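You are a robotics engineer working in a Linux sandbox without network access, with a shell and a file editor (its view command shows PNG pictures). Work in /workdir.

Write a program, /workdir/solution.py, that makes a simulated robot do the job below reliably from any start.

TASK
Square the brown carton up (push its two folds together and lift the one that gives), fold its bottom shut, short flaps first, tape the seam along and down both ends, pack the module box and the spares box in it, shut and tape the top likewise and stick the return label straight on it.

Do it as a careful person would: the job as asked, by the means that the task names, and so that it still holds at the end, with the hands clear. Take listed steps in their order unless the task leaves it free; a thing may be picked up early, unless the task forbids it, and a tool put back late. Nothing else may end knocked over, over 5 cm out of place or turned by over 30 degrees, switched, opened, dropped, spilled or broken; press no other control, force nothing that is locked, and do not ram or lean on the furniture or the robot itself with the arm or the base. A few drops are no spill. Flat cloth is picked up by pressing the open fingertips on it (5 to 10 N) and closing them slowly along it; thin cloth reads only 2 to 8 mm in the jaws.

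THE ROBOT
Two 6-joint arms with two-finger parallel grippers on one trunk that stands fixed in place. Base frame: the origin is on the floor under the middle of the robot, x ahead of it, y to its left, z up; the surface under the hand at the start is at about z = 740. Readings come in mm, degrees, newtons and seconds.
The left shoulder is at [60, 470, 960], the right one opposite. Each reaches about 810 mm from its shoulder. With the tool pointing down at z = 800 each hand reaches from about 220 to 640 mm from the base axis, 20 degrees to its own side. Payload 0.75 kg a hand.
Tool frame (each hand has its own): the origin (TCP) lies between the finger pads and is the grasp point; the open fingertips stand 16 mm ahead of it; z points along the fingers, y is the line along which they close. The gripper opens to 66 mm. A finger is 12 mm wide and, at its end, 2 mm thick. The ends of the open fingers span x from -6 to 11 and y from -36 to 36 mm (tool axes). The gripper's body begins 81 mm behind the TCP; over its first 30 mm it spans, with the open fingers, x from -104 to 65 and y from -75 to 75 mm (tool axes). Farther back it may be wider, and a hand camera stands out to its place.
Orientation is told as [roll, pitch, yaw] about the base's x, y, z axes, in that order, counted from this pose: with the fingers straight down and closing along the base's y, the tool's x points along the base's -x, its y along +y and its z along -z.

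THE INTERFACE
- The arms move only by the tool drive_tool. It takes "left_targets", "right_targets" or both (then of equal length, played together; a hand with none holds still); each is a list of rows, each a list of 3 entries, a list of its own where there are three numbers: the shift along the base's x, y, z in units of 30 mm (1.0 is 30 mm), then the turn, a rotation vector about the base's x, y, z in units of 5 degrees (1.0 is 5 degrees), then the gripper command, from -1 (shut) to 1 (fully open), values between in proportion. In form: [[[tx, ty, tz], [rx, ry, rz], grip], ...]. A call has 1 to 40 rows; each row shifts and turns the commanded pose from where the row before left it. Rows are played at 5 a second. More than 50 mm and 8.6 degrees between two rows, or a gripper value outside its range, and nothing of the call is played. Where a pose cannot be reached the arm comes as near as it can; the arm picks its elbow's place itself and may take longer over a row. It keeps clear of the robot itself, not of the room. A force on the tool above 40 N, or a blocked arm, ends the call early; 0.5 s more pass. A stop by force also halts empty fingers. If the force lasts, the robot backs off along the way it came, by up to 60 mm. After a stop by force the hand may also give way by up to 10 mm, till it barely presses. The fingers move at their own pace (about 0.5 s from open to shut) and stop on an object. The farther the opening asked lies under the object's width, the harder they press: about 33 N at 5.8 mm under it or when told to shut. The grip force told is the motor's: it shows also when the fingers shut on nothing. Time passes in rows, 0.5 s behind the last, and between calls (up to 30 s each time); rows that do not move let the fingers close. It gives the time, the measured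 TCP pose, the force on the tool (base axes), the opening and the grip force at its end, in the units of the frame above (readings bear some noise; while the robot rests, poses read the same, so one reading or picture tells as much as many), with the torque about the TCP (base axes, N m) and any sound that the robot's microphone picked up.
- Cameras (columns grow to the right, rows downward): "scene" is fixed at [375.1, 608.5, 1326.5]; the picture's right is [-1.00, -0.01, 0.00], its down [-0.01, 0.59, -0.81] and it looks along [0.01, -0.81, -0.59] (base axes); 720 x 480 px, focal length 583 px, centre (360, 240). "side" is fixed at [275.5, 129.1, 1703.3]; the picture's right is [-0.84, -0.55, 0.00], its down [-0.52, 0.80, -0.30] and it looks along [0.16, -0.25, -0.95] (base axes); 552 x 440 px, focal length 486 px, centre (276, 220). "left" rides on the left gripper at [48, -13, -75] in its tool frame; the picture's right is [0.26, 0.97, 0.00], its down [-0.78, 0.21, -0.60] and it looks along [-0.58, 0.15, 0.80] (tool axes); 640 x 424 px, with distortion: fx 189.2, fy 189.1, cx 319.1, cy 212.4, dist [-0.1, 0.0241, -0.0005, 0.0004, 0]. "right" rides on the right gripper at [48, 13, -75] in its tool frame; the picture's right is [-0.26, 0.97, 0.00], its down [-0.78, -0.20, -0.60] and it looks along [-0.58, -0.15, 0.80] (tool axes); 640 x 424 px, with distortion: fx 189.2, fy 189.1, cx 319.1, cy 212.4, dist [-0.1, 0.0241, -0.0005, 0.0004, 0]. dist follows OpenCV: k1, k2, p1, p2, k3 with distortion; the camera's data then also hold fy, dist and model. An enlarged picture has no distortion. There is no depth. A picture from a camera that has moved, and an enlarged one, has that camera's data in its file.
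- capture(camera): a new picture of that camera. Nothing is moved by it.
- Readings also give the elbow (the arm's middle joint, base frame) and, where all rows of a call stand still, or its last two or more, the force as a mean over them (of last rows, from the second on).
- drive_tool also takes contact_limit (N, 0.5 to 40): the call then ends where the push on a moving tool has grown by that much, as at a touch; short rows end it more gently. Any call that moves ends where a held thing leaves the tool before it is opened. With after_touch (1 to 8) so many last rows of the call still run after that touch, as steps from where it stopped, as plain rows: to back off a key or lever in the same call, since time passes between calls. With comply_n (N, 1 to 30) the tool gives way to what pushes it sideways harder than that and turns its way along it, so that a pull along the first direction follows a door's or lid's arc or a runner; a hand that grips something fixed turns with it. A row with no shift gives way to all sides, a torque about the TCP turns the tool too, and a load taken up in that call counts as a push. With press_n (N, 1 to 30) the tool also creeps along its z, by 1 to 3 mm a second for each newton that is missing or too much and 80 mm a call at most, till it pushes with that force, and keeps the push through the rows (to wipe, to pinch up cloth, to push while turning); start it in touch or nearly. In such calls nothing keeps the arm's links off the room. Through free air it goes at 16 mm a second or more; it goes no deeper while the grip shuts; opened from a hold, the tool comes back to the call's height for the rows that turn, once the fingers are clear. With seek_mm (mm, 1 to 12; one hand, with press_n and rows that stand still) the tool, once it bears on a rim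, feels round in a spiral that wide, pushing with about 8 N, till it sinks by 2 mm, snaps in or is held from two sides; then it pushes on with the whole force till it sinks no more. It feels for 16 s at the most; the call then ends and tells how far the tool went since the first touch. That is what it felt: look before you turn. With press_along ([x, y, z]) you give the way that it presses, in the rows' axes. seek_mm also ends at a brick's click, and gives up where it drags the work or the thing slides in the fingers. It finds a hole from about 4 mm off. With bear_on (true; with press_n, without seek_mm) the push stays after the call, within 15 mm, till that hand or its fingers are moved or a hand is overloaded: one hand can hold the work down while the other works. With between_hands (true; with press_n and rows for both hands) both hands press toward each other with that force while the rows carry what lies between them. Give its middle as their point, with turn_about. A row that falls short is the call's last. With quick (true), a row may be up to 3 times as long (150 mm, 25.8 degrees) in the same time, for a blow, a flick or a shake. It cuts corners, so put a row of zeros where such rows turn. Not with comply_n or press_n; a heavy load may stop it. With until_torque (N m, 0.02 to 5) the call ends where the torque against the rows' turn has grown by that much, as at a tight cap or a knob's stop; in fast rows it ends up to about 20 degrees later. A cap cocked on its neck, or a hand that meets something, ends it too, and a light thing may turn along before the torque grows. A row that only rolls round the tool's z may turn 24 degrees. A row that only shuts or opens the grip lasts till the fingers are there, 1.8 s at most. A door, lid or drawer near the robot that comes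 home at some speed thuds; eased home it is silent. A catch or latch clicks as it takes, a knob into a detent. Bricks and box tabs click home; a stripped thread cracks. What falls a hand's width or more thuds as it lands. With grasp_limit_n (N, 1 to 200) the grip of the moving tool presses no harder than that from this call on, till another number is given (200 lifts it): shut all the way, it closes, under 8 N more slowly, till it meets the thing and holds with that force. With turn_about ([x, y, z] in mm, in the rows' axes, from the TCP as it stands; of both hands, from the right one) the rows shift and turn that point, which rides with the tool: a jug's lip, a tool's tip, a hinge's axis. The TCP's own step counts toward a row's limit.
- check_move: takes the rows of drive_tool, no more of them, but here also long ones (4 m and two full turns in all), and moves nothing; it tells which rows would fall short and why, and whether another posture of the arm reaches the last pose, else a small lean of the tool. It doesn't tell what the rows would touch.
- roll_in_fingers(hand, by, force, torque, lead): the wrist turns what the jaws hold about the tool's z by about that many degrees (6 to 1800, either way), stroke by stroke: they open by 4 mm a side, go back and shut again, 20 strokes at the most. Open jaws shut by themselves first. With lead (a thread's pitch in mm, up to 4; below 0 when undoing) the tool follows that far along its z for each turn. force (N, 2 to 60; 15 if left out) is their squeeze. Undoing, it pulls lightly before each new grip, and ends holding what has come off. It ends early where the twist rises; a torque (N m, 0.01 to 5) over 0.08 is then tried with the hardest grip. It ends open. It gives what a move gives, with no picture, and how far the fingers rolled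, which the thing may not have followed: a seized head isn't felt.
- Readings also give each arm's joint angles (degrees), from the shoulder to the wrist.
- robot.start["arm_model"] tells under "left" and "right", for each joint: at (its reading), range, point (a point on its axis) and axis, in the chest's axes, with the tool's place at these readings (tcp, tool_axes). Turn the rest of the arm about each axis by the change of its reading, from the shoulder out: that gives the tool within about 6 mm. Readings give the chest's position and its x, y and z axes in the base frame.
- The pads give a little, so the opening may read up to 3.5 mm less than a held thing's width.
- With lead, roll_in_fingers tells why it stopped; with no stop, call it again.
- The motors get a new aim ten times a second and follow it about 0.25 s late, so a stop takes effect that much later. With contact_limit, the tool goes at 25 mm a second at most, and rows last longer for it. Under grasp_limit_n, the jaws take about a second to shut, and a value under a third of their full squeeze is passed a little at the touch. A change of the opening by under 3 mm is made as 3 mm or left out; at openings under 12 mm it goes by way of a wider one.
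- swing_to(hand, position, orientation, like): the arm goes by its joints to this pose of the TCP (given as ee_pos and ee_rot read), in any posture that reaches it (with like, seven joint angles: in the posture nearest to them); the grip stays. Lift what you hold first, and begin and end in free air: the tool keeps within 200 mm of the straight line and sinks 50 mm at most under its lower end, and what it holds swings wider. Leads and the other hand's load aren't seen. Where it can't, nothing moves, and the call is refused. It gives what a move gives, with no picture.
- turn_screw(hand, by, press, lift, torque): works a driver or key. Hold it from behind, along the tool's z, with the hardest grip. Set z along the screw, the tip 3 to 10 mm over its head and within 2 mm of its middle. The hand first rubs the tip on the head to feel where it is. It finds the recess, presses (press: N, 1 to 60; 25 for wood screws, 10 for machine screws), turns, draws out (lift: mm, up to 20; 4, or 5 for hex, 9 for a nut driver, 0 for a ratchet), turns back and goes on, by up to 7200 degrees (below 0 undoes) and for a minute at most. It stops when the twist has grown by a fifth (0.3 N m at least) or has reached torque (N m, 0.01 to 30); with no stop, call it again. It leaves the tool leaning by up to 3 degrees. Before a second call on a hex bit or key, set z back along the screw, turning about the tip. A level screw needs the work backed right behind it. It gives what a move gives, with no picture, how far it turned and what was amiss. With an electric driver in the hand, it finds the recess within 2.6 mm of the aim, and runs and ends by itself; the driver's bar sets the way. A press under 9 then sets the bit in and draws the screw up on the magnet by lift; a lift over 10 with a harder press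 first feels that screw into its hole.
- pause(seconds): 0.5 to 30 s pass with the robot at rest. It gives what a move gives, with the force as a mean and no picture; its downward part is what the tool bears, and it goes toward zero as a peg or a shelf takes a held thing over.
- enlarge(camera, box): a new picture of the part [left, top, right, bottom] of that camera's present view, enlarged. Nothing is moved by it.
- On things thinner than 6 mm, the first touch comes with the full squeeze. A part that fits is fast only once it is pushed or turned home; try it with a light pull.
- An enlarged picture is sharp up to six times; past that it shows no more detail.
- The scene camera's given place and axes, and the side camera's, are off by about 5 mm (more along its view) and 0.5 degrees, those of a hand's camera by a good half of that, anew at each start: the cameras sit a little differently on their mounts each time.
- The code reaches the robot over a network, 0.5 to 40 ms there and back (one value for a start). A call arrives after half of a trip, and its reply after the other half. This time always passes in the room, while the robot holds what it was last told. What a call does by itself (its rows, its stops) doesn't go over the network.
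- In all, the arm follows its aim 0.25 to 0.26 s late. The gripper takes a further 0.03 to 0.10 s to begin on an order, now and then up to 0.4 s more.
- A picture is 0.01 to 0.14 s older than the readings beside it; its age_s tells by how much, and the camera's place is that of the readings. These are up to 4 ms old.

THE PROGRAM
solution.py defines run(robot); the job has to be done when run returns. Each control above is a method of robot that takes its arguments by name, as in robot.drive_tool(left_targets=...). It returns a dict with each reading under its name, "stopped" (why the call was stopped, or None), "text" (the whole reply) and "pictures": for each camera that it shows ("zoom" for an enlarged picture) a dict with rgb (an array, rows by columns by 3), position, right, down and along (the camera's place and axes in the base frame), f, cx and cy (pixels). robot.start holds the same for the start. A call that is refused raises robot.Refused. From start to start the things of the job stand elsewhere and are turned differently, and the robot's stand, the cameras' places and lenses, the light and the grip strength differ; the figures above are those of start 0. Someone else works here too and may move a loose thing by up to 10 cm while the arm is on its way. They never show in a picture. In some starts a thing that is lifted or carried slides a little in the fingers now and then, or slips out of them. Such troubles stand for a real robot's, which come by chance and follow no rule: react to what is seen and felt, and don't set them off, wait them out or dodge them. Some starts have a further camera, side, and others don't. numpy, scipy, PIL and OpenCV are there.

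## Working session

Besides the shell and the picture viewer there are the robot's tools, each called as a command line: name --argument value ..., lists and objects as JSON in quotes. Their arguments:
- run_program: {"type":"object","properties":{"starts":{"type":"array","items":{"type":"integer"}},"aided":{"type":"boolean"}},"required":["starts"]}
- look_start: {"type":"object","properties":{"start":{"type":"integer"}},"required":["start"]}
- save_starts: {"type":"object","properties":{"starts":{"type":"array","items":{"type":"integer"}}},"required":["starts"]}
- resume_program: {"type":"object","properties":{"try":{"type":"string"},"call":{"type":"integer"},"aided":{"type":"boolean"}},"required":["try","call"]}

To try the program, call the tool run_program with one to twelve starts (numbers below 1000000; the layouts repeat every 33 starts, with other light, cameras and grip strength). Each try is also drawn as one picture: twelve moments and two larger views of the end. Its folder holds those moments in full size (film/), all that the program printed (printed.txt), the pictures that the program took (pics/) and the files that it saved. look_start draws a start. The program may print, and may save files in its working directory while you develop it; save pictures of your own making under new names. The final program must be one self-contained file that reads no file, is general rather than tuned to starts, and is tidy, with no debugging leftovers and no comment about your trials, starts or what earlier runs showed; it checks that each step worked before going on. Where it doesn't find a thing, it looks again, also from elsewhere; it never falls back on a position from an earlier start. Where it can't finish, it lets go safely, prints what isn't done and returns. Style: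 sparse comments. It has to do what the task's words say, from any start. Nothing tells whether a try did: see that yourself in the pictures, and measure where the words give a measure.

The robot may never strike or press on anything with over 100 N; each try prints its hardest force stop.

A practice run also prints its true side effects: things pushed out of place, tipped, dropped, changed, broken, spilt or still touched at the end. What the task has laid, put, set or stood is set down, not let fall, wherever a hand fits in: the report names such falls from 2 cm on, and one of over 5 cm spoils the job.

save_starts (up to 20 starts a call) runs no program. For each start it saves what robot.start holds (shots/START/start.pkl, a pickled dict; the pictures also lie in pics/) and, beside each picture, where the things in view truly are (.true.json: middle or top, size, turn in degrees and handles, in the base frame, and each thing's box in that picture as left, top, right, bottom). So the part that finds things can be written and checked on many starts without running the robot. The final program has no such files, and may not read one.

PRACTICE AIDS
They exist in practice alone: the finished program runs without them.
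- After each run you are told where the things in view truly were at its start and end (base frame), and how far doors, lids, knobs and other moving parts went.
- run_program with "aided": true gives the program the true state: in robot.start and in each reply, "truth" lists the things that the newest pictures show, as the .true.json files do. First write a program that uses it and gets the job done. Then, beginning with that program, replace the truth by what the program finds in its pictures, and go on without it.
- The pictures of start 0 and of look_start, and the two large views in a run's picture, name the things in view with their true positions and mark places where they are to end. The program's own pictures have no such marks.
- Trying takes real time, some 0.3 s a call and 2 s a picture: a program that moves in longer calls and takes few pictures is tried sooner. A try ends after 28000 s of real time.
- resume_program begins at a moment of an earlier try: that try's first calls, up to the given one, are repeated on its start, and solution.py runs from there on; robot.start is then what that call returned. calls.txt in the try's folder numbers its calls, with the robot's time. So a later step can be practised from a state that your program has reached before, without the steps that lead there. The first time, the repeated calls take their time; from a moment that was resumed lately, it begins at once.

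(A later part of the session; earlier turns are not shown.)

```bash
cd /workdir/dev; ls -la; wc -l *.py; cat lib1.py
```

```text
total 212
drwxr-xr-x 2 agent agent  4096 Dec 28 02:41 .
drwxr-xr-x 8 agent agent  4096 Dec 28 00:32 ..
-rw-r--r-- 1 agent agent   293 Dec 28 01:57 an.py
-rw-r--r-- 1 agent agent  1647 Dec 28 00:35 an_cal.py
-rw-r--r-- 1 agent agent  2067 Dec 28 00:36 an_cal2.py
-rw-r--r-- 1 agent agent  1522 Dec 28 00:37 an_cal3.py
-rw-r--r-- 1 agent agent  2110 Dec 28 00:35 an_col.py
-rw-r--r-- 1 agent agent  1347 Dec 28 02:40 an_gun.py
-rw-r--r-- 1 agent agent  1665 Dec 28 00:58 an_id.py
-rw-r--r-- 1 agent agent  1327 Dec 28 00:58 an_id2.py
-rw-r--r-- 1 agent agent  1802 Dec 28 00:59 an_id3.py
-rw-r--r-- 1 agent agent   637 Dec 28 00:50 an_k.py
-rwxr-xr-x 1 agent agent   105 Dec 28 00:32 build.sh
-rw-r--r-- 1 agent agent   794 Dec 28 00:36 dbg.py
-rw-r--r-- 1 agent agent  1689 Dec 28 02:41 dry.py
-rw-r--r-- 1 agent agent  1738 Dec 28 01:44 geo.py
-rw-r--r-- 1 agent agent  1013 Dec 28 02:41 gun0.py
-rw-r--r-- 1 agent agent  4172 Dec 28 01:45 job0.py
-rw-r--r-- 1 agent agent  9640 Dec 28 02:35 job1.py
-rw-r--r-- 1 agent agent  1527 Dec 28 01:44 lay.py
-rw-r--r-- 1 agent agent 10525 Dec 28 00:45 lib0.py
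-rw-r--r-- 1 agent agent 17025 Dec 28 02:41 lib1.py
-rw-r--r-- 1 agent agent  1052 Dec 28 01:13 rect.py
-rw-r--r-- 1 agent agent   741 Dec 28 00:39 resume.py
-rwxr-xr-x 1 agent agent   294 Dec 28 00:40 see.sh
-rw-r--r-- 1 agent agent  4850 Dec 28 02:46 state.py
-rw-r--r-- 1 agent agent   215 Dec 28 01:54 t_a.py
-rw-r--r-- 1 agent agent    26 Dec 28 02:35 t_b.py
-rw-r--r-- 1 agent agent   598 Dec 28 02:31 t_c.py
-rw-r--r-- 1 agent agent  1333 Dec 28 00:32 t_cal.py
-rw-r--r-- 1 agent agent   727 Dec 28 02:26 t_f.py
-rw-r--r-- 1 agent agent   521 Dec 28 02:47 t_g.py
-rw-r--r-- 1 agent agent   816 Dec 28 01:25 t_g2.py
-rw-r--r-- 1 agent agent  1004 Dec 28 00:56 t_id.py
-rw-r--r-- 1 agent agent   733 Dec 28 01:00 t_k.py
-rw-r--r-- 1 agent agent  1041 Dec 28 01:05 t_sq.py
-rw-r--r-- 1 agent agent  2068 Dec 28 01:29 t_sq2.py
-rw-r--r-- 1 agent agent  1273 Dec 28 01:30 t_sq3.py
-rw-r--r-- 1 agent agent  1645 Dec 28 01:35 t_sq4.py
-rw-r--r-- 1 agent agent  1501 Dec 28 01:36 t_sq5.py
-rw-r--r-- 1 agent agent  2144 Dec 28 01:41 t_sq6.py
-rw-r--r-- 1 agent agent  7192 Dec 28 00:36 vis0.py
    5 an.py
   36 an_cal.py
   32 an_cal2.py
   21 an_cal3.py
   36 an_col.py
   20 an_gun.py
   24 an_id.py
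   20 an_id2.py
   27 an_id3.py
    9 an_k.py
   13 dbg.py
   30 dry.py
   27 geo.py
   24 gun0.py
   73 job0.py
  139 job1.py
   23 lay.py
  214 lib0.py
  317 lib1.py
   16 rect.py
    9 resume.py
    4 state.py
    7 t_a.py
    2 t_b.py
   11 t_c.py
   23 t_cal.py
   12 t_f.py
    8 t_g.py
   16 t_g2.py
   18 t_id.py
   12 t_k.py
   25 t_sq.py
   31 t_sq2.py
   27 t_sq3.py
   29 t_sq4.py
   26 t_sq5.py
   38 t_sq6.py
  132 vis0.py
 1536 total
import numpy as np, cv2, json, pickle, time
from scipy.spatial.transform import Rotation as Rot, Slerp
from scipy.optimize import least_squares
from scipy.ndimage import map_coordinates
A = np.array
HANDS = ('left', 'right')
TABLE = 740.0
DOWN = np.diag([-1.0, 1.0, -1.0])
EX, EY, EZ = np.eye(3)

def unit(v):
    v = np.asarray(v, float)
    return v / np.linalg.norm(v)
def rv(v):
    return Rot.from_rotvec(np.radians(np.asarray(v, float))).as_matrix()
def vr(R):
    return np.degrees(Rot.from_matrix(R).as_rotvec())
def rz(a): return rv([0, 0, a])
def ry(a): return rv([0, a, 0])
def rx(a): return rv([a, 0, 0])
def tf(p=(0, 0, 0), R=None):
    T = np.eye(4)
    T[:3, 3] = p
    if R is not None: T[:3, :3] = R
    return T
def inv(T): return tf(-T[:3, :3].T @ T[:3, 3], T[:3, :3].T)
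def at(T, p): return np.asarray(p, float) @ T[:3, :3].T + T[:3, 3]
def wrap(a, period=360.0): return (a + period / 2) % period - period / 2
def axes(z, y):
    z = unit(z); y = unit(np.asarray(y, float) - z * np.dot(y, z))
    return np.column_stack([np.cross(y, z), y, z])
def blend(T0, T1, s):
    return tf(T0[:3, 3] + s * (T1[:3, 3] - T0[:3, 3]), rv(s * vr(T1[:3, :3] @ T0[:3, :3].T)) @ T0[:3, :3])
def read_pose(r, h):
    return tf(r[h + '_ee_pos'], Rot.from_euler('xyz', r[h + '_ee_rot'], degrees=True).as_matrix() @ DOWN)

SH = {'left': A([60., 470, 960]), 'right': A([60., -470, 960])}
SG = {'left': -1, 'right': 1}
L1, L2, L3, A0 = np.hypot(300, 60), 300., 200., np.degrees(np.arctan2(60, 300))
LIM = A([[-175, 175], [-104, 70], [2, 178], [-175, 175], [-105, 126], [-175, 175]], float)
def chain(h, q):
    s = SG[h]
    R = rz(s * q[0]); P = [SH[h], SH[h]]; ax = [s * EZ, R[:, 1]]
    R = R @ ry(q[1]); e = SH[h] + R @ A([60., 0, 300]); P.append(e); ax.append(R[:, 1])
    R = R @ ry(q[2]); w = e + L2 * R[:, 2]; P.append(w); ax.append(s * R[:, 2])
    R = R @ rz(s * q[3]); P.append(w); ax.append(R[:, 1])
    R = R @ ry(q[4]); P.append(w); ax.append(s * R[:, 2])
    R = R @ rz(s * q[5])
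    return tf(w + L3 * R[:, 2], R), A(P), A(ax)
def fk(h, q): return chain(h, q)[0]
def jac(h, q):
    T, P, ax = chain(h, q)
    return np.vstack([np.cross(ax, T[:3, 3] - P).T, ax.T])
def ik(h, T, flip=False):
    s = SG[h]
    w = T[:3, 3] - L3 * T[:3, 2] - SH[h]
    d = np.linalg.norm(w)
    if d > L1 + L2 - 0.5: return None
    hd = np.degrees(np.arctan2(w[1], w[0]))
    el = np.degrees(np.arctan2(np.hypot(w[0], w[1]), w[2]))
    a = np.degrees(np.arccos((L1**2 + d**2 - L2**2) / (2 * L1 * d)))
    b = np.degrees(np.arccos((L1**2 + L2**2 - d**2) / (2 * L1 * L2)))
    q2 = el - a - A0; q3 = 180 - b + A0
    M = (rz(hd) @ ry(q2 + q3)).T @ T[:3, :3]
    q5 = np.degrees(np.arccos(np.clip(M[2, 2], -1, 1)))
    q4 = np.degrees(np.arctan2(M[1, 2], M[0, 2])); q6 = np.degrees(np.arctan2(M[2, 1], -M[2, 0]))
    if flip: q4, q5, q6 = wrap(q4 + 180), -q5, wrap(q6 + 180)
    return A([s * hd, q2, q3, s * q4, q5, s * q6])
def follow(h, T, q0):
    """The joint angles for T that lie nearest to q0."""
    q = ik(h, T)
    if q is None: return None
    both = [q, q * [1, 1, 1, 1, -1, 1] + [0, 0, 0, 180, 0, 180]]
    return min((q0 + wrap(c - q0) for c in both), key=lambda c: np.abs(c - q0).sum())
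def joints(r, h): return np.delete(A(r[h + '_joint angles'], float), 2)
def margin(h, T, flip=False):
    q = ik(h, T, flip)
    if q is None: return -99
    return min(np.min(q - LIM[:, 0]), np.min(LIM[:, 1] - q), q[2] - A0 - 5)

class View:
    def __init__(s, p):
        s.rgb = p['rgb']; s.f = p['f']; s.fy = p.get('fy', p['f']); s.c = A([p['cx'], p['cy']], float)
        s.dist = p.get('dist')
        R = Rot.from_matrix(np.column_stack([p['right'], p['down'], p['along']])).as_matrix()
        s.T = tf(p['position'], R)
    def project(s, X, T=None):
        T = s.T if T is None else T
        d = (np.asarray(X, float) - T[:3, 3]) @ T[:3, :3]
        x = d[..., :2] / np.maximum(d[..., 2:], 1e-3)
        if s.dist is not None:
            k1, k2, p1, p2, k3 = s.dist
            r2 = np.minimum((x**2).sum(-1, keepdims=True), 9.0); a, b = x[..., :1], x[..., 1:]
            x = x * (1 + r2 * (k1 + r2 * (k2 + r2 * k3))) + np.concatenate([2 * p1 * a * b + p2 * (r2 + 2 * a * a), p1 * (r2 + 2 * b * b) + 2 * p2 * a * b], -1)
        return x * [s.f, s.fy] + s.c
    def rays(s, uv, T=None):
        T = s.T if T is None else T
        uv = np.asarray(uv, float)
        x = (uv - s.c) / [s.f, s.fy]
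        if s.dist is not None:
            x = cv2.undistortPointsIter(x.reshape(-1, 1, 2), np.eye(3), np.asarray(s.dist, float), None, None, (3, 30, 1e-8)).reshape(x.shape)
        return np.concatenate([x, np.ones_like(x[..., :1])], -1) @ T[:3, :3].T
    def on_plane(s, uv, z, T=None):
        T = s.T if T is None else T
        d = s.rays(uv, T)
        return T[:3, 3] + d * (z - T[2, 3]) / d[..., 2:]


def tool(p, head, tilt=0., roll=0.):
    """Fingertips at p, leaning so that they point toward heading `head`; roll turns about the fingers."""
    R = rz(head) @ ry(-tilt) @ rz(roll) @ DOWN
    return tf(A(p, float) - 16 * R[:, 2], R)
def tip(T): return at(T, [0, 0, 16])


STIFF = np.radians([77, 265, 227, 45, 55, 20])
DRAG = A([0.15, 0.42, 0.4, 0.12, 0.12, 0.2])
def lead(h, q, push, load):
    """Joint offsets that make up for the arm's own sag, a carried load and a push at the fingertips."""
    T, P, ax = chain(h, q)
    def torque(p, F, n=6): return (ax * np.cross(p - P, F)).sum(1) * (np.arange(6) < n) / 1000
    return (torque(P[2], 3 * EZ, 2) + torque(P[3], 6.5 * EZ, 3) + torque(tip(T), push) + torque(at(T, load[1]), load[0] * EZ)) / STIFF

class Bot:
    KEEP = ('cmd', 'raw', 'way', 'push', 'load', 'grip', 'n', 'dq', 'memo')
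    def __init__(s, robot, dq=None, state=None):
        s.r = robot; s.last = robot.start; s.n = 0; s.log = []; s.memo = {}
        s.dq = dq or {h: np.zeros(6) for h in HANDS}
        s.cmd = {h: s.pose(h) for h in HANDS}
        s.raw = {h: tf(read_pose(s.last, h)[:3, 3] + [1, 0, 7.5], DOWN) for h in HANDS}
        s.way = {h: np.zeros(6) for h in HANDS}
        s.push = {h: np.zeros(3) for h in HANDS}
        s.load = {h: (0, np.zeros(3)) for h in HANDS}
        s.grip = {h: 1.0 for h in HANDS}
        s.out = open('log.txt', 'w'); s.truth = {}
        s.q = {h: joints(s.last, h) + s.dq[h] for h in HANDS}
        if state: s.__dict__.update(state)
    def say(s, *a):
        print(f'[{s.n}]', *a, file=s.out, flush=True)
    def pose(s, h):
        q = joints(s.last, h)
        return fk(h, q + s.dq[h]) @ inv(fk(h, q)) @ read_pose(s.last, h)
    def angles(s, h, T):
        q = follow(h, T, s.q[h])
        if q is None: raise ValueError(f'{h} cannot reach {tip(T).round()}')
        return q
    def force(s, h): return A(s.last[h + '_contact_force'])
    def width(s, h): return s.last[h + '_gripper_width']
    def call(s, name, **k):
        s.n += 1
        r = getattr(s.r, name)(**k)
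        if 'left_ee_pos' in r: s.last = r
        return r
    def record(s, tag, r):
        s.log.append(dict(tag=tag, n=s.n, r=r, state=pickle.loads(pickle.dumps({k: getattr(s, k) for k in s.KEEP}))))
    def save(s): pickle.dump(s.log, open('log.pkl', 'wb'))
    def look(s, cam, tag='', box=None):
        r = s.call('capture', camera=cam) if box is None else s.call('enlarge', camera=cam, box=box)
        s.now = {t['name']: t for t in r.get('truth', [])}
        s.truth.update(s.now)
        s.record(tag or cam, {**s.last, **r})
        v = View(list(r['pictures'].values())[0])
        if tag: cv2.imwrite(f'{s.n:03d}_{tag}.png', v.rgb[..., ::-1])
        return v
    def report(s):
        o = []
        for n, t in s.now.items():
            if n == 'brown carton': o.append(f"C{A(t['centre']).astype(int)} y{t['yaw']:.0f} t{t['tilt']}")
            elif 'carton' in n and 'now' in t and not ('wall' in n and 'back' in n): o.append(''.join(w[0] for w in n.split()[2:4]) + f"={t['now']:.0f}")
            elif "gun" in n or 'tape' in n: o.append(f"{n}{A(t['centre']).astype(int)} y{t.get('yaw')} t{t.get('tilt')}")
        s.say('TRUE', ' '.join(sorted(o)))
    def snap(s, tag, cam='scene', centre=None, size=220):
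        box = None
        if centre is not None:
            v = s.fixed[cam]; u = v.project(centre); H, W = v.rgb.shape[:2]
            w = min(size * v.f / np.linalg.norm(A(centre) - v.T[:3, 3]), H / 2)
            u = np.clip(u, [w, w], [W - w, H - w])
            box = [int(u[0] - w), int(u[1] - w * H / W), int(u[0] + w), int(u[1] + w * H / W)]
        v = s.look(cam, tag, box); s.report()
        return v
    def go(s, left=None, right=None, gl=None, gr=None, fl=None, fr=None, step=30., turn=6., hold=0, rows=1, **k):
        paths = {h: (p if isinstance(p, list) else [p]) for h, p in zip(HANDS, (left, right)) if p is not None}
        push = dict(s.push)
        for h, g, f in zip(HANDS, (gl, gr), (fl, fr)):
            if g is not None: s.grip[h] = g
            if f is not None: push[h] = A(f, float)
            if h not in paths and (g is not None or f is not None): paths[h] = [s.cmd[h]]
        m = max(len(p) for p in paths.values())
        paths = {h: [s.cmd[h]] + p + [p[-1]] * (m - len(p)) for h, p in paths.items()}
        seq = {h: [] for h in paths}
        for i in range(m):
            n = rows
            for p in paths.values():
                n = max(n, np.linalg.norm(p[i + 1][:3, 3] - p[i][:3, 3]) / step, np.linalg.norm(vr(p[i + 1][:3, :3] @ p[i][:3, :3].T)) / turn)
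            n = int(np.ceil(n - 1e-6))
            for h, p in paths.items(): seq[h] += [blend(p[i], p[i + 1], (j + 1) / n) for j in range(n)]
        for h, p in seq.items():
            p = [(T, s.push[h] + (push[h] - s.push[h]) * (i + 1) / len(p)) for i, T in enumerate(p)]
            seq[h] = p + p[-1:] * hold
        for i in range(0, len(next(iter(seq.values()))), 36):
            out = {}
            for h in seq:
                out[h] = []
                for T, F in seq[h][i:i + 36]:
                    q = s.angles(h, T)
                    if min((q - LIM[:, 0]).min(), (LIM[:, 1] - q).min()) < 1 or np.abs(q - s.q[h]).max() > 35: raise ValueError(f'LIMIT {h} {tip(T).round()} {s.q[h].round()} {q.round()}')
                    s.way[h] = np.clip(s.way[h] + (q - s.angles(h, s.cmd[h])) / 0.2, -1, 1)
                    out[h].append(fk(h, q - s.dq[h] + lead(h, q, F, s.load[h]) + DRAG * s.way[h]))
                    s.cmd[h] = T; s.push[h] = F; s.q[h] = q
            targets = {h + '_targets': [] for h in out}
            for Us in zip(*out.values()):
                d = {h: (U[:3, 3] - s.raw[h][:3, 3], vr(U[:3, :3] @ s.raw[h][:3, :3].T)) for h, U in zip(out, Us)}
                n = int(max(max(np.linalg.norm(a) / 49, np.linalg.norm(b) / 8.4) for a, b in d.values())) + 1
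                for h, U in zip(out, Us):
                    targets[h + '_targets'] += [[(d[h][0] / 30 / n).tolist(), (d[h][1] / 5 / n).tolist(), float(s.grip[h])]] * n
                    s.raw[h] = U
            r = s.call('drive_tool', **targets, **k)
            extra = [f'{a}: {b}'[:150] for a, b in r.items() if not any(w in a for w in ('_ee_', 'contact_force', 'moment', 'gripper_width', 'grip_force', 'joint', 'elbow', 'chest', 'text', 'clock', 'truth', 'pictures', 'mean force', 'so far', 'stopped in')) and b is not None]
            s.say(' | '.join(f"{h[0]} {tip(s.pose(h)).round(0)} e{(tip(s.pose(h)) - tip(s.cmd[h])).round(0)} {np.linalg.norm(vr(s.pose(h)[:3, :3] @ s.cmd[h][:3, :3].T)):.0f}d F{s.force(h).round(0)} w{r[h + '_gripper_width']}" for h in seq).replace('. ', ' ').replace('.]', ']').replace('  ', ' '), *extra)
            if r['stopped'] or 'out of reach' in r.get('text', ''):
                for h in seq: s.cmd[h] = s.pose(h); s.q[h] = joints(r, h) + s.dq[h]; s.raw[h] = read_pose(r, h); s.push[h] = np.zeros(3)
            for h in seq:
                q = follow(h, s.cmd[h], joints(r, h) + s.dq[h])
                if np.abs(q - s.q[h]).max() > 5: s.say('BRANCH', h, s.q[h].round(), q.round())
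                s.q[h] = q
            s.record('go', r)
            if r['stopped']: break
        return r
    def hop(s, h, q):
        """A short move by the joints, for where the wrist passes its singular posture."""
        aim = q - s.dq[h] + lead(h, q, np.zeros(3), s.load[h]); T = fk(h, aim)
        r = s.call('swing_to', hand=h, position=T[:3, 3].tolist(), like=np.insert(aim, 2, 0).tolist(),
                   orientation=Rot.from_matrix(T[:3, :3] @ DOWN).as_euler('xyz', degrees=True).tolist())
        s.raw[h], s.cmd[h], s.way[h] = T, fk(h, q), np.zeros(6)
        s.q[h] = follow(h, s.cmd[h], joints(r, h) + s.dq[h])
        s.say('hop', h, q.round(), joints(r, h).round(), r['stopped']); s.record('hop', r)
    def enter(s, floor=900., **ways):
        """Go to the first pose of each hand's way, above `floor`, in the wrist posture that suits all of it."""
        rest = {}
        for h, way in ways.items():
            m, flip = ease(h, way)
            if m < 2: raise ValueError(f'{h} cannot reach {m} {[tip(T).round() for T in way if ik(h, T) is None][:1]}')
            s.say('swing', h, round(m), ik(h, way[0], flip).round())
            Q = arc(h, s.q[h], ik(h, way[0], flip), floor)
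            near = np.flatnonzero(np.abs(Q[:, 4]) < 12)
            if len(near):
                i, j = near[0], min(near[-1] + 1, len(Q) - 1)
                if i: s.go(**{h: [fk(h, q) for q in Q[:i]]})
                s.hop(h, Q[j]); Q = Q[j:]
            rest[h] = [fk(h, q) for q in Q]
        s.go(**rest)
    def settle(s, *hs, tol=1.0, n=3):
        for i in range(n):
            off = [h for h in hs if np.linalg.norm(tip(s.cmd[h]) - tip(s.pose(h))) > tol or np.linalg.norm(vr(s.pose(h)[:3, :3] @ s.cmd[h][:3, :3].T)) > tol]
            if not off: break
            for h in off:
                e = s.angles(h, s.cmd[h]) - s.angles(h, s.pose(h))
                turn = (np.abs(e) > 0.12) & (np.abs(e) < 3)
                s.raw[h] = fk(h, s.angles(h, s.raw[h]) - e * np.where(turn & (e * s.way[h] < 0), 0.5, 1))
                s.way[h] = np.where(turn, np.sign(e), s.way[h])
            s.go(**{h: s.cmd[h] for h in off}, hold=1)
    def shift(s, h, d, **k):
        return s.go(**{h: tf(d) @ s.cmd[h]}, **k)
np.set_printoptions(suppress=True, linewidth=200)
DQ28 = {'left': A([-0.1, 0.6, -0.9, -0.6, 1.5, 1.5]), 'right': A([-0.5, -0.2, 0, 1.4, 0.4, 1.2])}
def run(robot):
    b = Bot(robot, DQ28, STATE)
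    if not STATE: b.fixed = {c: View(p) for c, p in robot.start['pictures'].items()}
    try: main(b)
    finally: b.save()
STATE = None
def zoom(b, h, P, w, tag, v=None):
    v = v or b.look(h)
    u = v.project(P)
    return b.look(h, tag, [int(u[0] - w), int(u[1] - w * .66), int(u[0] + w), int(u[1] + w * .66)])
def eye(P, dist, head, tilt, roll=0.):
    """Tool pose whose camera sees P from `dist` away, looking toward `head` at `tilt` from the vertical."""
    R = rz(head) @ ry(-tilt) @ rz(roll) @ DOWN
    d = R[:, 2]
    R = R @ ry(14)
    return tf(A(P, float) - dist * d - R @ A([48., 0, -75]), R)
def track(h, poses, q):
    """Joint angles along a list of poses, or None where one is out of reach."""
    out = []
    for T0, T1 in zip(poses[:1] + poses, poses):
        n = int(max(np.linalg.norm(T1[:3, 3] - T0[:3, 3]) / 30, np.linalg.norm(vr(T1[:3, :3] @ T0[:3, :3].T)) / 8)) + 1
        for i in range(n):
            q = follow(h, blend(T0, T1, (i + 1) / n), q)
            if q is None: return None
            out.append(q)
    return A(out)
def ease(h, poses):
    """(margin in degrees, flip) of the wrist posture that suits these poses best."""
    best = (-99., False)
    for flip in (False, True):
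        q = ik(h, poses[0], flip)
        Q = None if q is None else track(h, poses, q)
        if Q is None: continue
        m = min((Q - LIM[:, 0]).min(), (LIM[:, 1] - Q).min(), Q[:, 2].min() - A0 - 5, 45 - np.abs(np.diff(Q, axis=0)).max(initial=0), 2 * np.abs(Q[:, 4]).min() - 8)
        best = max(best, (float(m), flip))
    return best

def wrist(T): return at(T, [0, 0, -L3])
def lowest(T): return at(T, HULL)[:, 2].min()
HULL = A([[x, y, z] for x, y, z in ((0, 36, 16), (18, 75, -78), (-18, 75, -78), (65, 30, -65), (-104, 24, -95), (-104, 24, -140), (35, 35, -230), (-35, 35, -230)) for y in (y, -y)], float)
def arc(h, q0, q1, floor):
    """Joint angles from q0 to q1: the wrist's joints turn evenly, its middle goes straight but for a rise over `floor`."""
    w0, w1 = wrist(fk(h, q0)), wrist(fk(h, q1))
    n = int(max(np.abs(q1 - q0).max() / 4, np.linalg.norm(w1 - w0) / 25)) + 1
    def angles(s, up):
        w = w0 + s * (w1 - w0) + up * EZ - SH[h]
        w *= min(1, (L1 + L2 - 1) / np.linalg.norm(w))
        return np.r_[ik(h, tf(SH[h] + w + L3 * EZ))[:3], (q0 + s * (q1 - q0))[3:]]
    S = np.linspace(0, 1, n + 1); up = np.zeros(n + 1)
    for _ in range(3): up = np.maximum(up, up + [floor - lowest(fk(h, angles(s, u))) for s, u in zip(S, up)])
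    rise = lambda s, u: [angles(s, v) for v in np.arange(0, u, 25.)]
    return A(rise(0, up[0]) + [angles(s, u) for s, u in zip(S, up)] + rise(1, up[-1])[::-1])
```

```bash
cd /workdir/dev; cat job1.py; cat gun0.py; cat geo.py
```

```text
NAMES = {'brown carton': 'fw', **{f'brown carton {n} wall': n[0] + 'w' for n in ('left', 'right', 'back')},
         **{f'brown carton {n} {e} flap': n[0] + e[0] for n in ('left', 'right', 'back', 'front') for e in ('top', 'bottom')}}
def base_of(B, a): return B @ tf([-70 * cd(a), 0, -3.5 - 70 * sd(a)])
def mid_of(C, a): return C @ tf([70 * cd(a), 0, 3.5 + 70 * sd(a)])
def see(b, tag='a', cam='side', size=260):
    b.snap(tag, cam, centre=b.memo['B'][:3, 3], size=size)
def true_pose(b, B=None, **k):
    """Frame at the middle of the tube, its angle and the flaps' angles."""
    if B is not None: b.memo['B'] = B
    see(b, **k); t = {NAMES[n]: v for n, v in b.now.items() if n in NAMES}; B = b.memo['B']
    a = ([t[n]['now'] for n in ('lw', 'rw') if n in t] + [180 - t[n]['now'] for n in ('bw',) if n in t] + [90])[0]
    f = {n: v['now'] for n, v in t.items() if n[1] != 'w'}
    pose = lambda x: tf(B[:3, 3] + x[:3], rv(x[3:]) @ B[:3, :3])
    def err(x):
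        P = panels(base_of(pose(x), a), a, **f)
        return np.concatenate([P[n][0][:3, 3] - v['centre'] for n, v in t.items()] + [x * .01])
    s = least_squares(err, np.zeros(6)); B = pose(s.x); b.memo['B'] = B
    b.say('B', B[:3, 3].round(), 'X', B[:3, 0].round(2), 'Y', B[:3, 1].round(2), a, 'res', np.abs(s.fun).max().round(1))
    return B, a, f
def yaw_of(C): return np.degrees(np.arctan2(C[1, 0], C[0, 0]))
def true_lying(b):
    B, a, f = true_pose(b); C = base_of(B, a)
    return tf([C[0, 3], C[1, 3], TABLE], rz(yaw_of(C))), a
corner = lambda a: A([100 + 140 * cd(a), 3.5 + 140 * sd(a)])
def pop(b, C):
    ex = C[:3, 0]; y = yaw_of(C)
    L = lambda x, z, t=30: tool(at(C, [x, 0, z]), y, t, 90)
    R = lambda x, z, t=35: tool(at(C, [x, 0, z]), y + 180, t, -90)
    b.go(left=L(-125, 100), right=R(265, 100), gl=-1, gr=-1)
    b.go(left=L(-108, 30), right=R(255, 25)); b.settle('left', 'right')
    b.go(left=L(-108, 0), right=R(250, 8.5), step=4, hold=1)
    b.go(fl=-8 * EZ, rows=3, hold=1)
    b.go(right=R(242, 8.5), step=4, hold=1); b.settle('right', tol=0.7)
    b.go(right=R(236, 8.5), step=4, hold=1)
    b.go(fl=6 * ex - 8 * EZ, fr=-6 * ex, rows=5, hold=1)
    b.go(right=R(233, 26), step=4, hold=1)
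    for f in (12, 16, 20, 23, 26, 29, 32):
        b.go(fl=f * .7 * ex - 8 * EZ, fr=-f * ex, rows=3, hold=2)
        C, a = true_lying(b)
        if a > 5: break
    def notch(a, up):
        p = corner(a) + 2 * A([cd(a / 2), sd(a / 2)])
        return R(p[0], p[1] + up, np.interp(a, [0, 40, 80, 120], [35, 50, 50, 35]))
    def toward(a, f):
        d = unit(corner(a) - [-100, 3.5]); return -f * (d[0] * ex + d[1] * EZ)
    xl = at(inv(C), tip(b.cmd['left']))[0]
    b.go(right=[notch(a, 6) for a in (15, 20)], fr=toward(20, 8), fl=5 * ex - 8 * EZ, step=8)
    b.go(right=[notch(a, 3) for a in range(25, 61, 5)], fr=toward(60, 3), fl=2 * ex - 6 * EZ, step=10, hold=1); true_lying(b)
    b.go(right=[notch(a, 0) for a in range(65, 91, 5)], left=[L(xl, 0, t) for t in np.linspace(30, 46, 6)], fr=toward(90, 3), step=10, hold=1)
    b.go(fr=-10 * EZ, rows=3, hold=1); true_lying(b)
    b.go(left=[L(-115, 8, 46), L(-125, 40, 40), L(-230, 200, 30)], fl=0 * EZ)
    b.go(right=[notch(a, 0) for a in range(95, 116, 5)], fr=-5 * EZ, step=10)
    b.go(right=[notch(a, 0) for a in range(120, 136, 5)], fr=-3 * EZ, step=8, hold=1); true_lying(b)
    b.go(right=[notch(a, 2) for a in range(130, 49, -5)], fr=0 * EZ, step=12)
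    b.shift('right', 30 * ex + 30 * EZ); b.shift('right', 60 * EZ); true_lying(b)
def turn(b, mid, yaw, by, spot, high, y0=(0, 0), squeeze=6):
    """Take the carton between the hands by its end walls, give it a quarter turn and set it down with `mid` at spot/high."""
    def hands(p, yaw, psi, out):
        R = rz(yaw) @ rx(psi)
        return [tf(p, R) @ tool([s * (105 + out), 0, 0], 90 + 90 * s, 60, 180) for s in (-1, 1)]
    def go(way, **k):
        l, r = zip(*[hands(*w) for w in way]); b.go(left=list(l), right=list(r), **k)
    ex = rz(yaw)[:, 0]; p0 = -by / 2; mid = A(mid, float)
    up = A([spot[0], spot[1], TABLE + 160]); y1 = spot[2]; end = A([up[0], up[1], TABLE + high])
    come = [(mid + [0, 0, 130], yaw, p0, 80), (mid, yaw, p0, 55)]
    over = [(up + (1 - s) * A([mid[0] - up[0], mid[1] - up[1], 0]), yaw + s * (y1 - yaw), p0 + s * by, 4) for s in np.linspace(0, 1, 13)]
    b.enter(**dict(zip(HANDS, map(list, zip(*[hands(*w) for w in come + [(mid, yaw, p0, 0)] + over + [(end, y1, -p0, 0)]])))))
    go(come[1:], gl=1, gr=1); go([(mid, yaw, p0, 20)], step=12); b.settle(*HANDS); true_pose(b); go([(mid, yaw, p0, 4)], step=4, hold=1); true_pose(b)
    b.go(fl=squeeze * ex, fr=-squeeze * ex, rows=4, hold=1); true_pose(b)
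    ex = rz(y1)[:, 0]
    go(over[:1], step=15)
    go(over[1:], fl=squeeze * ex, fr=-squeeze * ex, hold=1)
    B = b.memo['B']; true_pose(b, tf(up, rv(by * ex) @ B[:3, :3]))
    go([(end, y1, -p0, 4)], step=10, hold=1)
    b.go(fl=0 * ex, fr=0 * ex, rows=3); go([(end, y1, -p0, 35)], step=8); go([(end + [0, 0, 110], y1, 0, 70)])
def stand(b, B, a, spot):
    """Pinch the upper wall through the bottom end and stand the tube on its top flaps."""
    edge = tf([70 * cd(a), -120, 70 * sd(a) + 1.75])
    G = lambda d, pitch=0, off=0: edge @ tf(R=rx(-pitch)) @ tf([0, d - 16, off], axes(EY, EZ))
    E = tf([spot[0], spot[1], TABLE + 120], rz(spot[2]) @ rx(-90))
    lift = lambda T, z: tf([0, 0, z]) @ T
    over = [lift(blend(B, E, s), np.interp(s, [0, .3, .7, 1], [25, 60, 45, 15])) for s in np.linspace(0, 1, 11)]
    ways = [[T @ r for T in [lift(B @ G(-20, 18, 18), 60), B @ G(-12, 18, 18), B @ G(50, 18, 18), B @ G(88)] + [T @ G(88) for T in over + [E]]] for r in (tf(), tf(R=rz(180)))]
    way = max(ways, key=lambda w: ease('right', w)[0])
    b.enter(right=way, floor=890); b.go(right=way[1], gr=1, step=15); b.settle('right'); b.go(right=way[2:4], step=12, hold=1)
    b.go(gr=-1, rows=4); true_pose(b)
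    b.load['right'] = (1.1, at(inv(way[3]), B[:3, 3]))
    b.go(right=way[4:-1], step=15, hold=1); true_pose(b, over[-1])
    b.load['right'] = (0, np.zeros(3))
    b.go(right=way[-1], step=5, hold=1); b.go(gr=-0.3, rows=4); b.shift('right', 115 * EZ, step=15)
def opening(B):
    """Frame in the upper opening of a standing carton, at the level of the long flaps' creases."""
    return tf([B[0, 3], B[1, 3], B[2, 3] + 48], rz(yaw_of(B)))
def on_short(U, s, a, r=48, tilt=32):
    """Closed fingertips on the outer face of the short flap at end s, folded in by a."""
    return U @ tool([s * (101.75 - r * sd(a) + 3.5 * cd(a)), 0, -4 + r * cd(a) + 3.5 * sd(a)], 90 + 90 * s, tilt, 90 * -s)
def on_long(U, h, s, a, x=0, r=50, tilt=35, roll=0):
    """Closed fingertips on the outer face of the long flap at side s."""
    return U @ tool([x, s * (71.75 - r * sd(a) + 5 * cd(a)), r * cd(a) + 4 * sd(a)], 90 + 90 * SG[h], tilt, roll)
def arc_at(a, r, off=3.5):
    """(inward, up) from a crease to a point over the outer face of its flap, folded in by a."""
    return r * sd(a) - off * cd(a), r * cd(a) + off * sd(a)
up = lambda T, z: tf([0, 0, z]) @ T
def apart(Tl, Tr, wl=0, wr=66):
    from scipy.spatial import cKDTree
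    return cKDTree(at(Tl, np.vstack([BODY, fingers(wl)]))).query(at(Tr, np.vstack([BODY, fingers(wr)])))[0].min()
def fold(b, U):
    ex, ey = U[:3, 0], U[:3, 1]
    def R(a, r=55):
        i, z = arc_at(a, r); return U @ tf([101.75 - i - 33, 30, z - 4 + 16], axes(-EZ, -EX))
    def L(a):
        i, z = arc_at(a, np.interp(a, [60, 105], [55, 38])); return U @ tool([-101.75 + i - 2, -5, z - 4], 0, np.interp(a, [0, 90], [35, 42]), 90)
    mid = U @ tf([0, 33, -30 + 16], axes(-EZ, -EX))
    b.go(gl=-1, gr=1); b.enter(floor=U[2, 3] + 82, left=[up(L(-15), 70), L(-15), L(105)], right=[up(R(-12), 50), R(-12), mid])
    b.say('HIT', [round(apart(L(a), T)) for a, T in ((60, R(60)), (105, R(105)), (105, mid))])
    b.go(left=L(-15), right=R(-12)); b.go(left=L(0), right=R(0), step=8)
    b.go(left=L(15), right=R(15), fl=4 * ex, fr=-4 * ex, step=5)
    b.go(left=[L(a) for a in range(30, 106, 15)], right=[R(a) for a in np.linspace(30, 108, 6)], fl=-5 * EZ, fr=-4 * EZ, step=10)
    b.go(right=mid, step=6, hold=1); B, _, _ = true_pose(b); U = opening(B)
    def N(a, back=0): return U @ tf([0, -71.75, 0], rx(-a)) @ tool([-70, 0, 45], 0, 55, 180) @ tf([0, 0, -back])
    b.go(left=[L(60), up(L(0), 45)], fl=0 * EZ, fr=-7 * EZ); b.enter(floor=U[2, 3] + 20, left=[N(0, 60), N(0), N(25), N(50)])
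    b.say('HIT', [round(apart(N(a), mid, 30)) for a in (0, 25, 50)])
    b.go(gl=0.1, rows=2); b.go(left=N(0), step=15, hold=1); b.go(gl=-1, rows=4); true_pose(b)
    b.go(left=[N(a) for a in range(5, 56, 5)], hold=1); true_pose(b)
    b.go(right=up(mid, 125), fr=0 * EZ, step=15)
def fold2(b):
    B, _, _ = true_pose(b); B[2, 3] = 859; U = opening(B); ex, ey = U[:3, 0], U[:3, 1]
    def F(a):
        i, z = arc_at(a, np.interp(a, [30, 90], [58, 42])); return U @ tool([45, 71.75 - i + np.interp(a, [0, 30], [7, 2]), z], 180, 20, 180)
    b.go(gr=-1); b.enter(floor=U[2, 3] + 82, right=[up(F(-15), 50), F(-15), F(90)]); b.go(right=F(-15))
    b.go(right=F(0), step=8); b.go(right=F(15), fl=4 * ey, fr=-5 * ey, step=5)
    b.go(right=[F(a) for a in range(30, 91, 10)], fl=0 * ey, fr=-10 * EZ, step=8, hold=1); true_pose(b)
    def H(a):
        i, z = arc_at(a, np.interp(a, [30, 90], [58, 38.5])); return U @ tool([-55, -71.75 + i + 33, z + 2], 0, 40, 180)
    b.go(left=U @ tf([0, -71.75, 0], rx(-25)) @ tool([-70, 0, 45], 0, 55, 180)); b.go(gl=1, rows=3)
    b.go(left=H(20)); true_pose(b)
    b.go(left=[H(a) for a in range(30, 91, 10)], fl=-14 * EZ, step=8, hold=1); true_pose(b)
    b.go(right=up(b.cmd['right'], 100), fr=0 * EZ); true_pose(b)

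ROLLER = A([141.5, -51, 0])
def gun_pose(p, head, lean):
    R = rz(head) @ ry(-lean) @ np.column_stack([-EZ, -EX, np.cross(-EZ, -EX)])
    return tf(A(p, float) - R @ ROLLER, R)
def gun_in_hand(b):
    t = b.truth['blue tape gun']; Ti = inv(b.pose('right'))
    c, h = at(Ti, t['centre']), at(Ti, t['handles'][0])
    G0 = inv(GRIP); d = (c - h) @ G0[:3, :3]
    a = np.degrees(np.arctan2(d[2], d[0]))
    G = tf(c, G0[:3, :3] @ ry(-a))
    b.say('in hand', round(a, 1), at(inv(G), [0, 0, 0]).round(0), 'handle miss', (at(G, [-93, -16, 0]) - h).round(1))
    return G
GRIP = tf([-44, -16, -3], ry(-43) @ rz(180) @ DOWN)
def pick_gun(b, G):
    T = G @ GRIP
    b.enter(floor=1000, right=[up(T, 120), T]); b.go(right=tf([-10, 0, 45]) @ T, gr=0.5)
    b.settle('right')
    b.go(right=T, step=10, hold=1); b.settle('right')
    b.go(gr=-1, hold=4)
    b.load['right'] = (4.5, at(inv(T) @ G, [30, 0, 0]))
    b.shift('right', [0, 0, 150], step=15, hold=2)
    b.look('right'); b.report()
    return gun_in_hand(b)

def sd(a): return np.sin(np.radians(a))
def cd(a): return np.cos(np.radians(a))
def grid(x, y, z, step=9.):
    g = [np.linspace(a, b, int(np.ceil((b - a) / step)) + 1) for a, b in (x, y, z)]
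    P = np.stack(np.meshgrid(*g), -1).reshape(-1, 3)
    return P[((P == P.min(0)) | (P == P.max(0))).sum(1) >= 1]
BODY = np.vstack([grid((-18, 18), (-73, 73), (-110, -78), 12), grid((30, 65), (-30, 30), (-110, -65), 15), grid((-104, -18), (-24, 24), (-140, -95), 16), grid((-30, 30), (-30, 30), (-230, -110), 30)])
def fingers(w, first=0):
    return A([[x, s * (w / 2 + t), z] for z in np.arange(16 - first, -70, -8.) for s in (-1, 1) for t in (0, 2 + 0.445 * min(16 - z, 70)) for x in (-3 - (16 - z) * .15, 9 + (16 - z) * .1)])
def gap(P, T, half):
    """Signed distance of points to a box."""
    d = np.abs(at(inv(T), P)) - half
    return np.linalg.norm(np.maximum(d, 0), axis=-1) + np.minimum(d.max(-1), 0)
def panels(C, a=90., **f):
    """Walls and flaps of the carton lying on its front wall; C is the middle of that wall's outer face."""
    out = {}
    c = [A([-100, 0, 3.5]), A([100, 0, 3.5])]; c += [c[1] + 140 * A([cd(a), 0, sd(a)]), c[0] + 140 * A([cd(a), 0, sd(a)])]
    for i, n in enumerate('frbl'):
        p, q = c[i], c[(i + 1) % 4]; u = unit(q - p); m = np.cross(u, EY); L = np.linalg.norm(q - p); H = 44 if i % 2 else 48
        W = C @ tf((p + q) / 2 - 1.75 * m, np.column_stack([u, EY, m]))
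        out[n + 'w'] = (W, A([L / 2, H, 1.75]))
        for e, s in (('b', -1), ('t', 1)):
            out[n + e] = (W @ tf([0, s * H, 0], rx(s * f.get(n + e, 0))) @ tf([0, s * 36, 0]), A([L / 2 - 3, 36, 1.75]))
    return out
def worst(P, boxes):
    return min((round(float(gap(P, *v).min())), n) for n, v in boxes.items())
```

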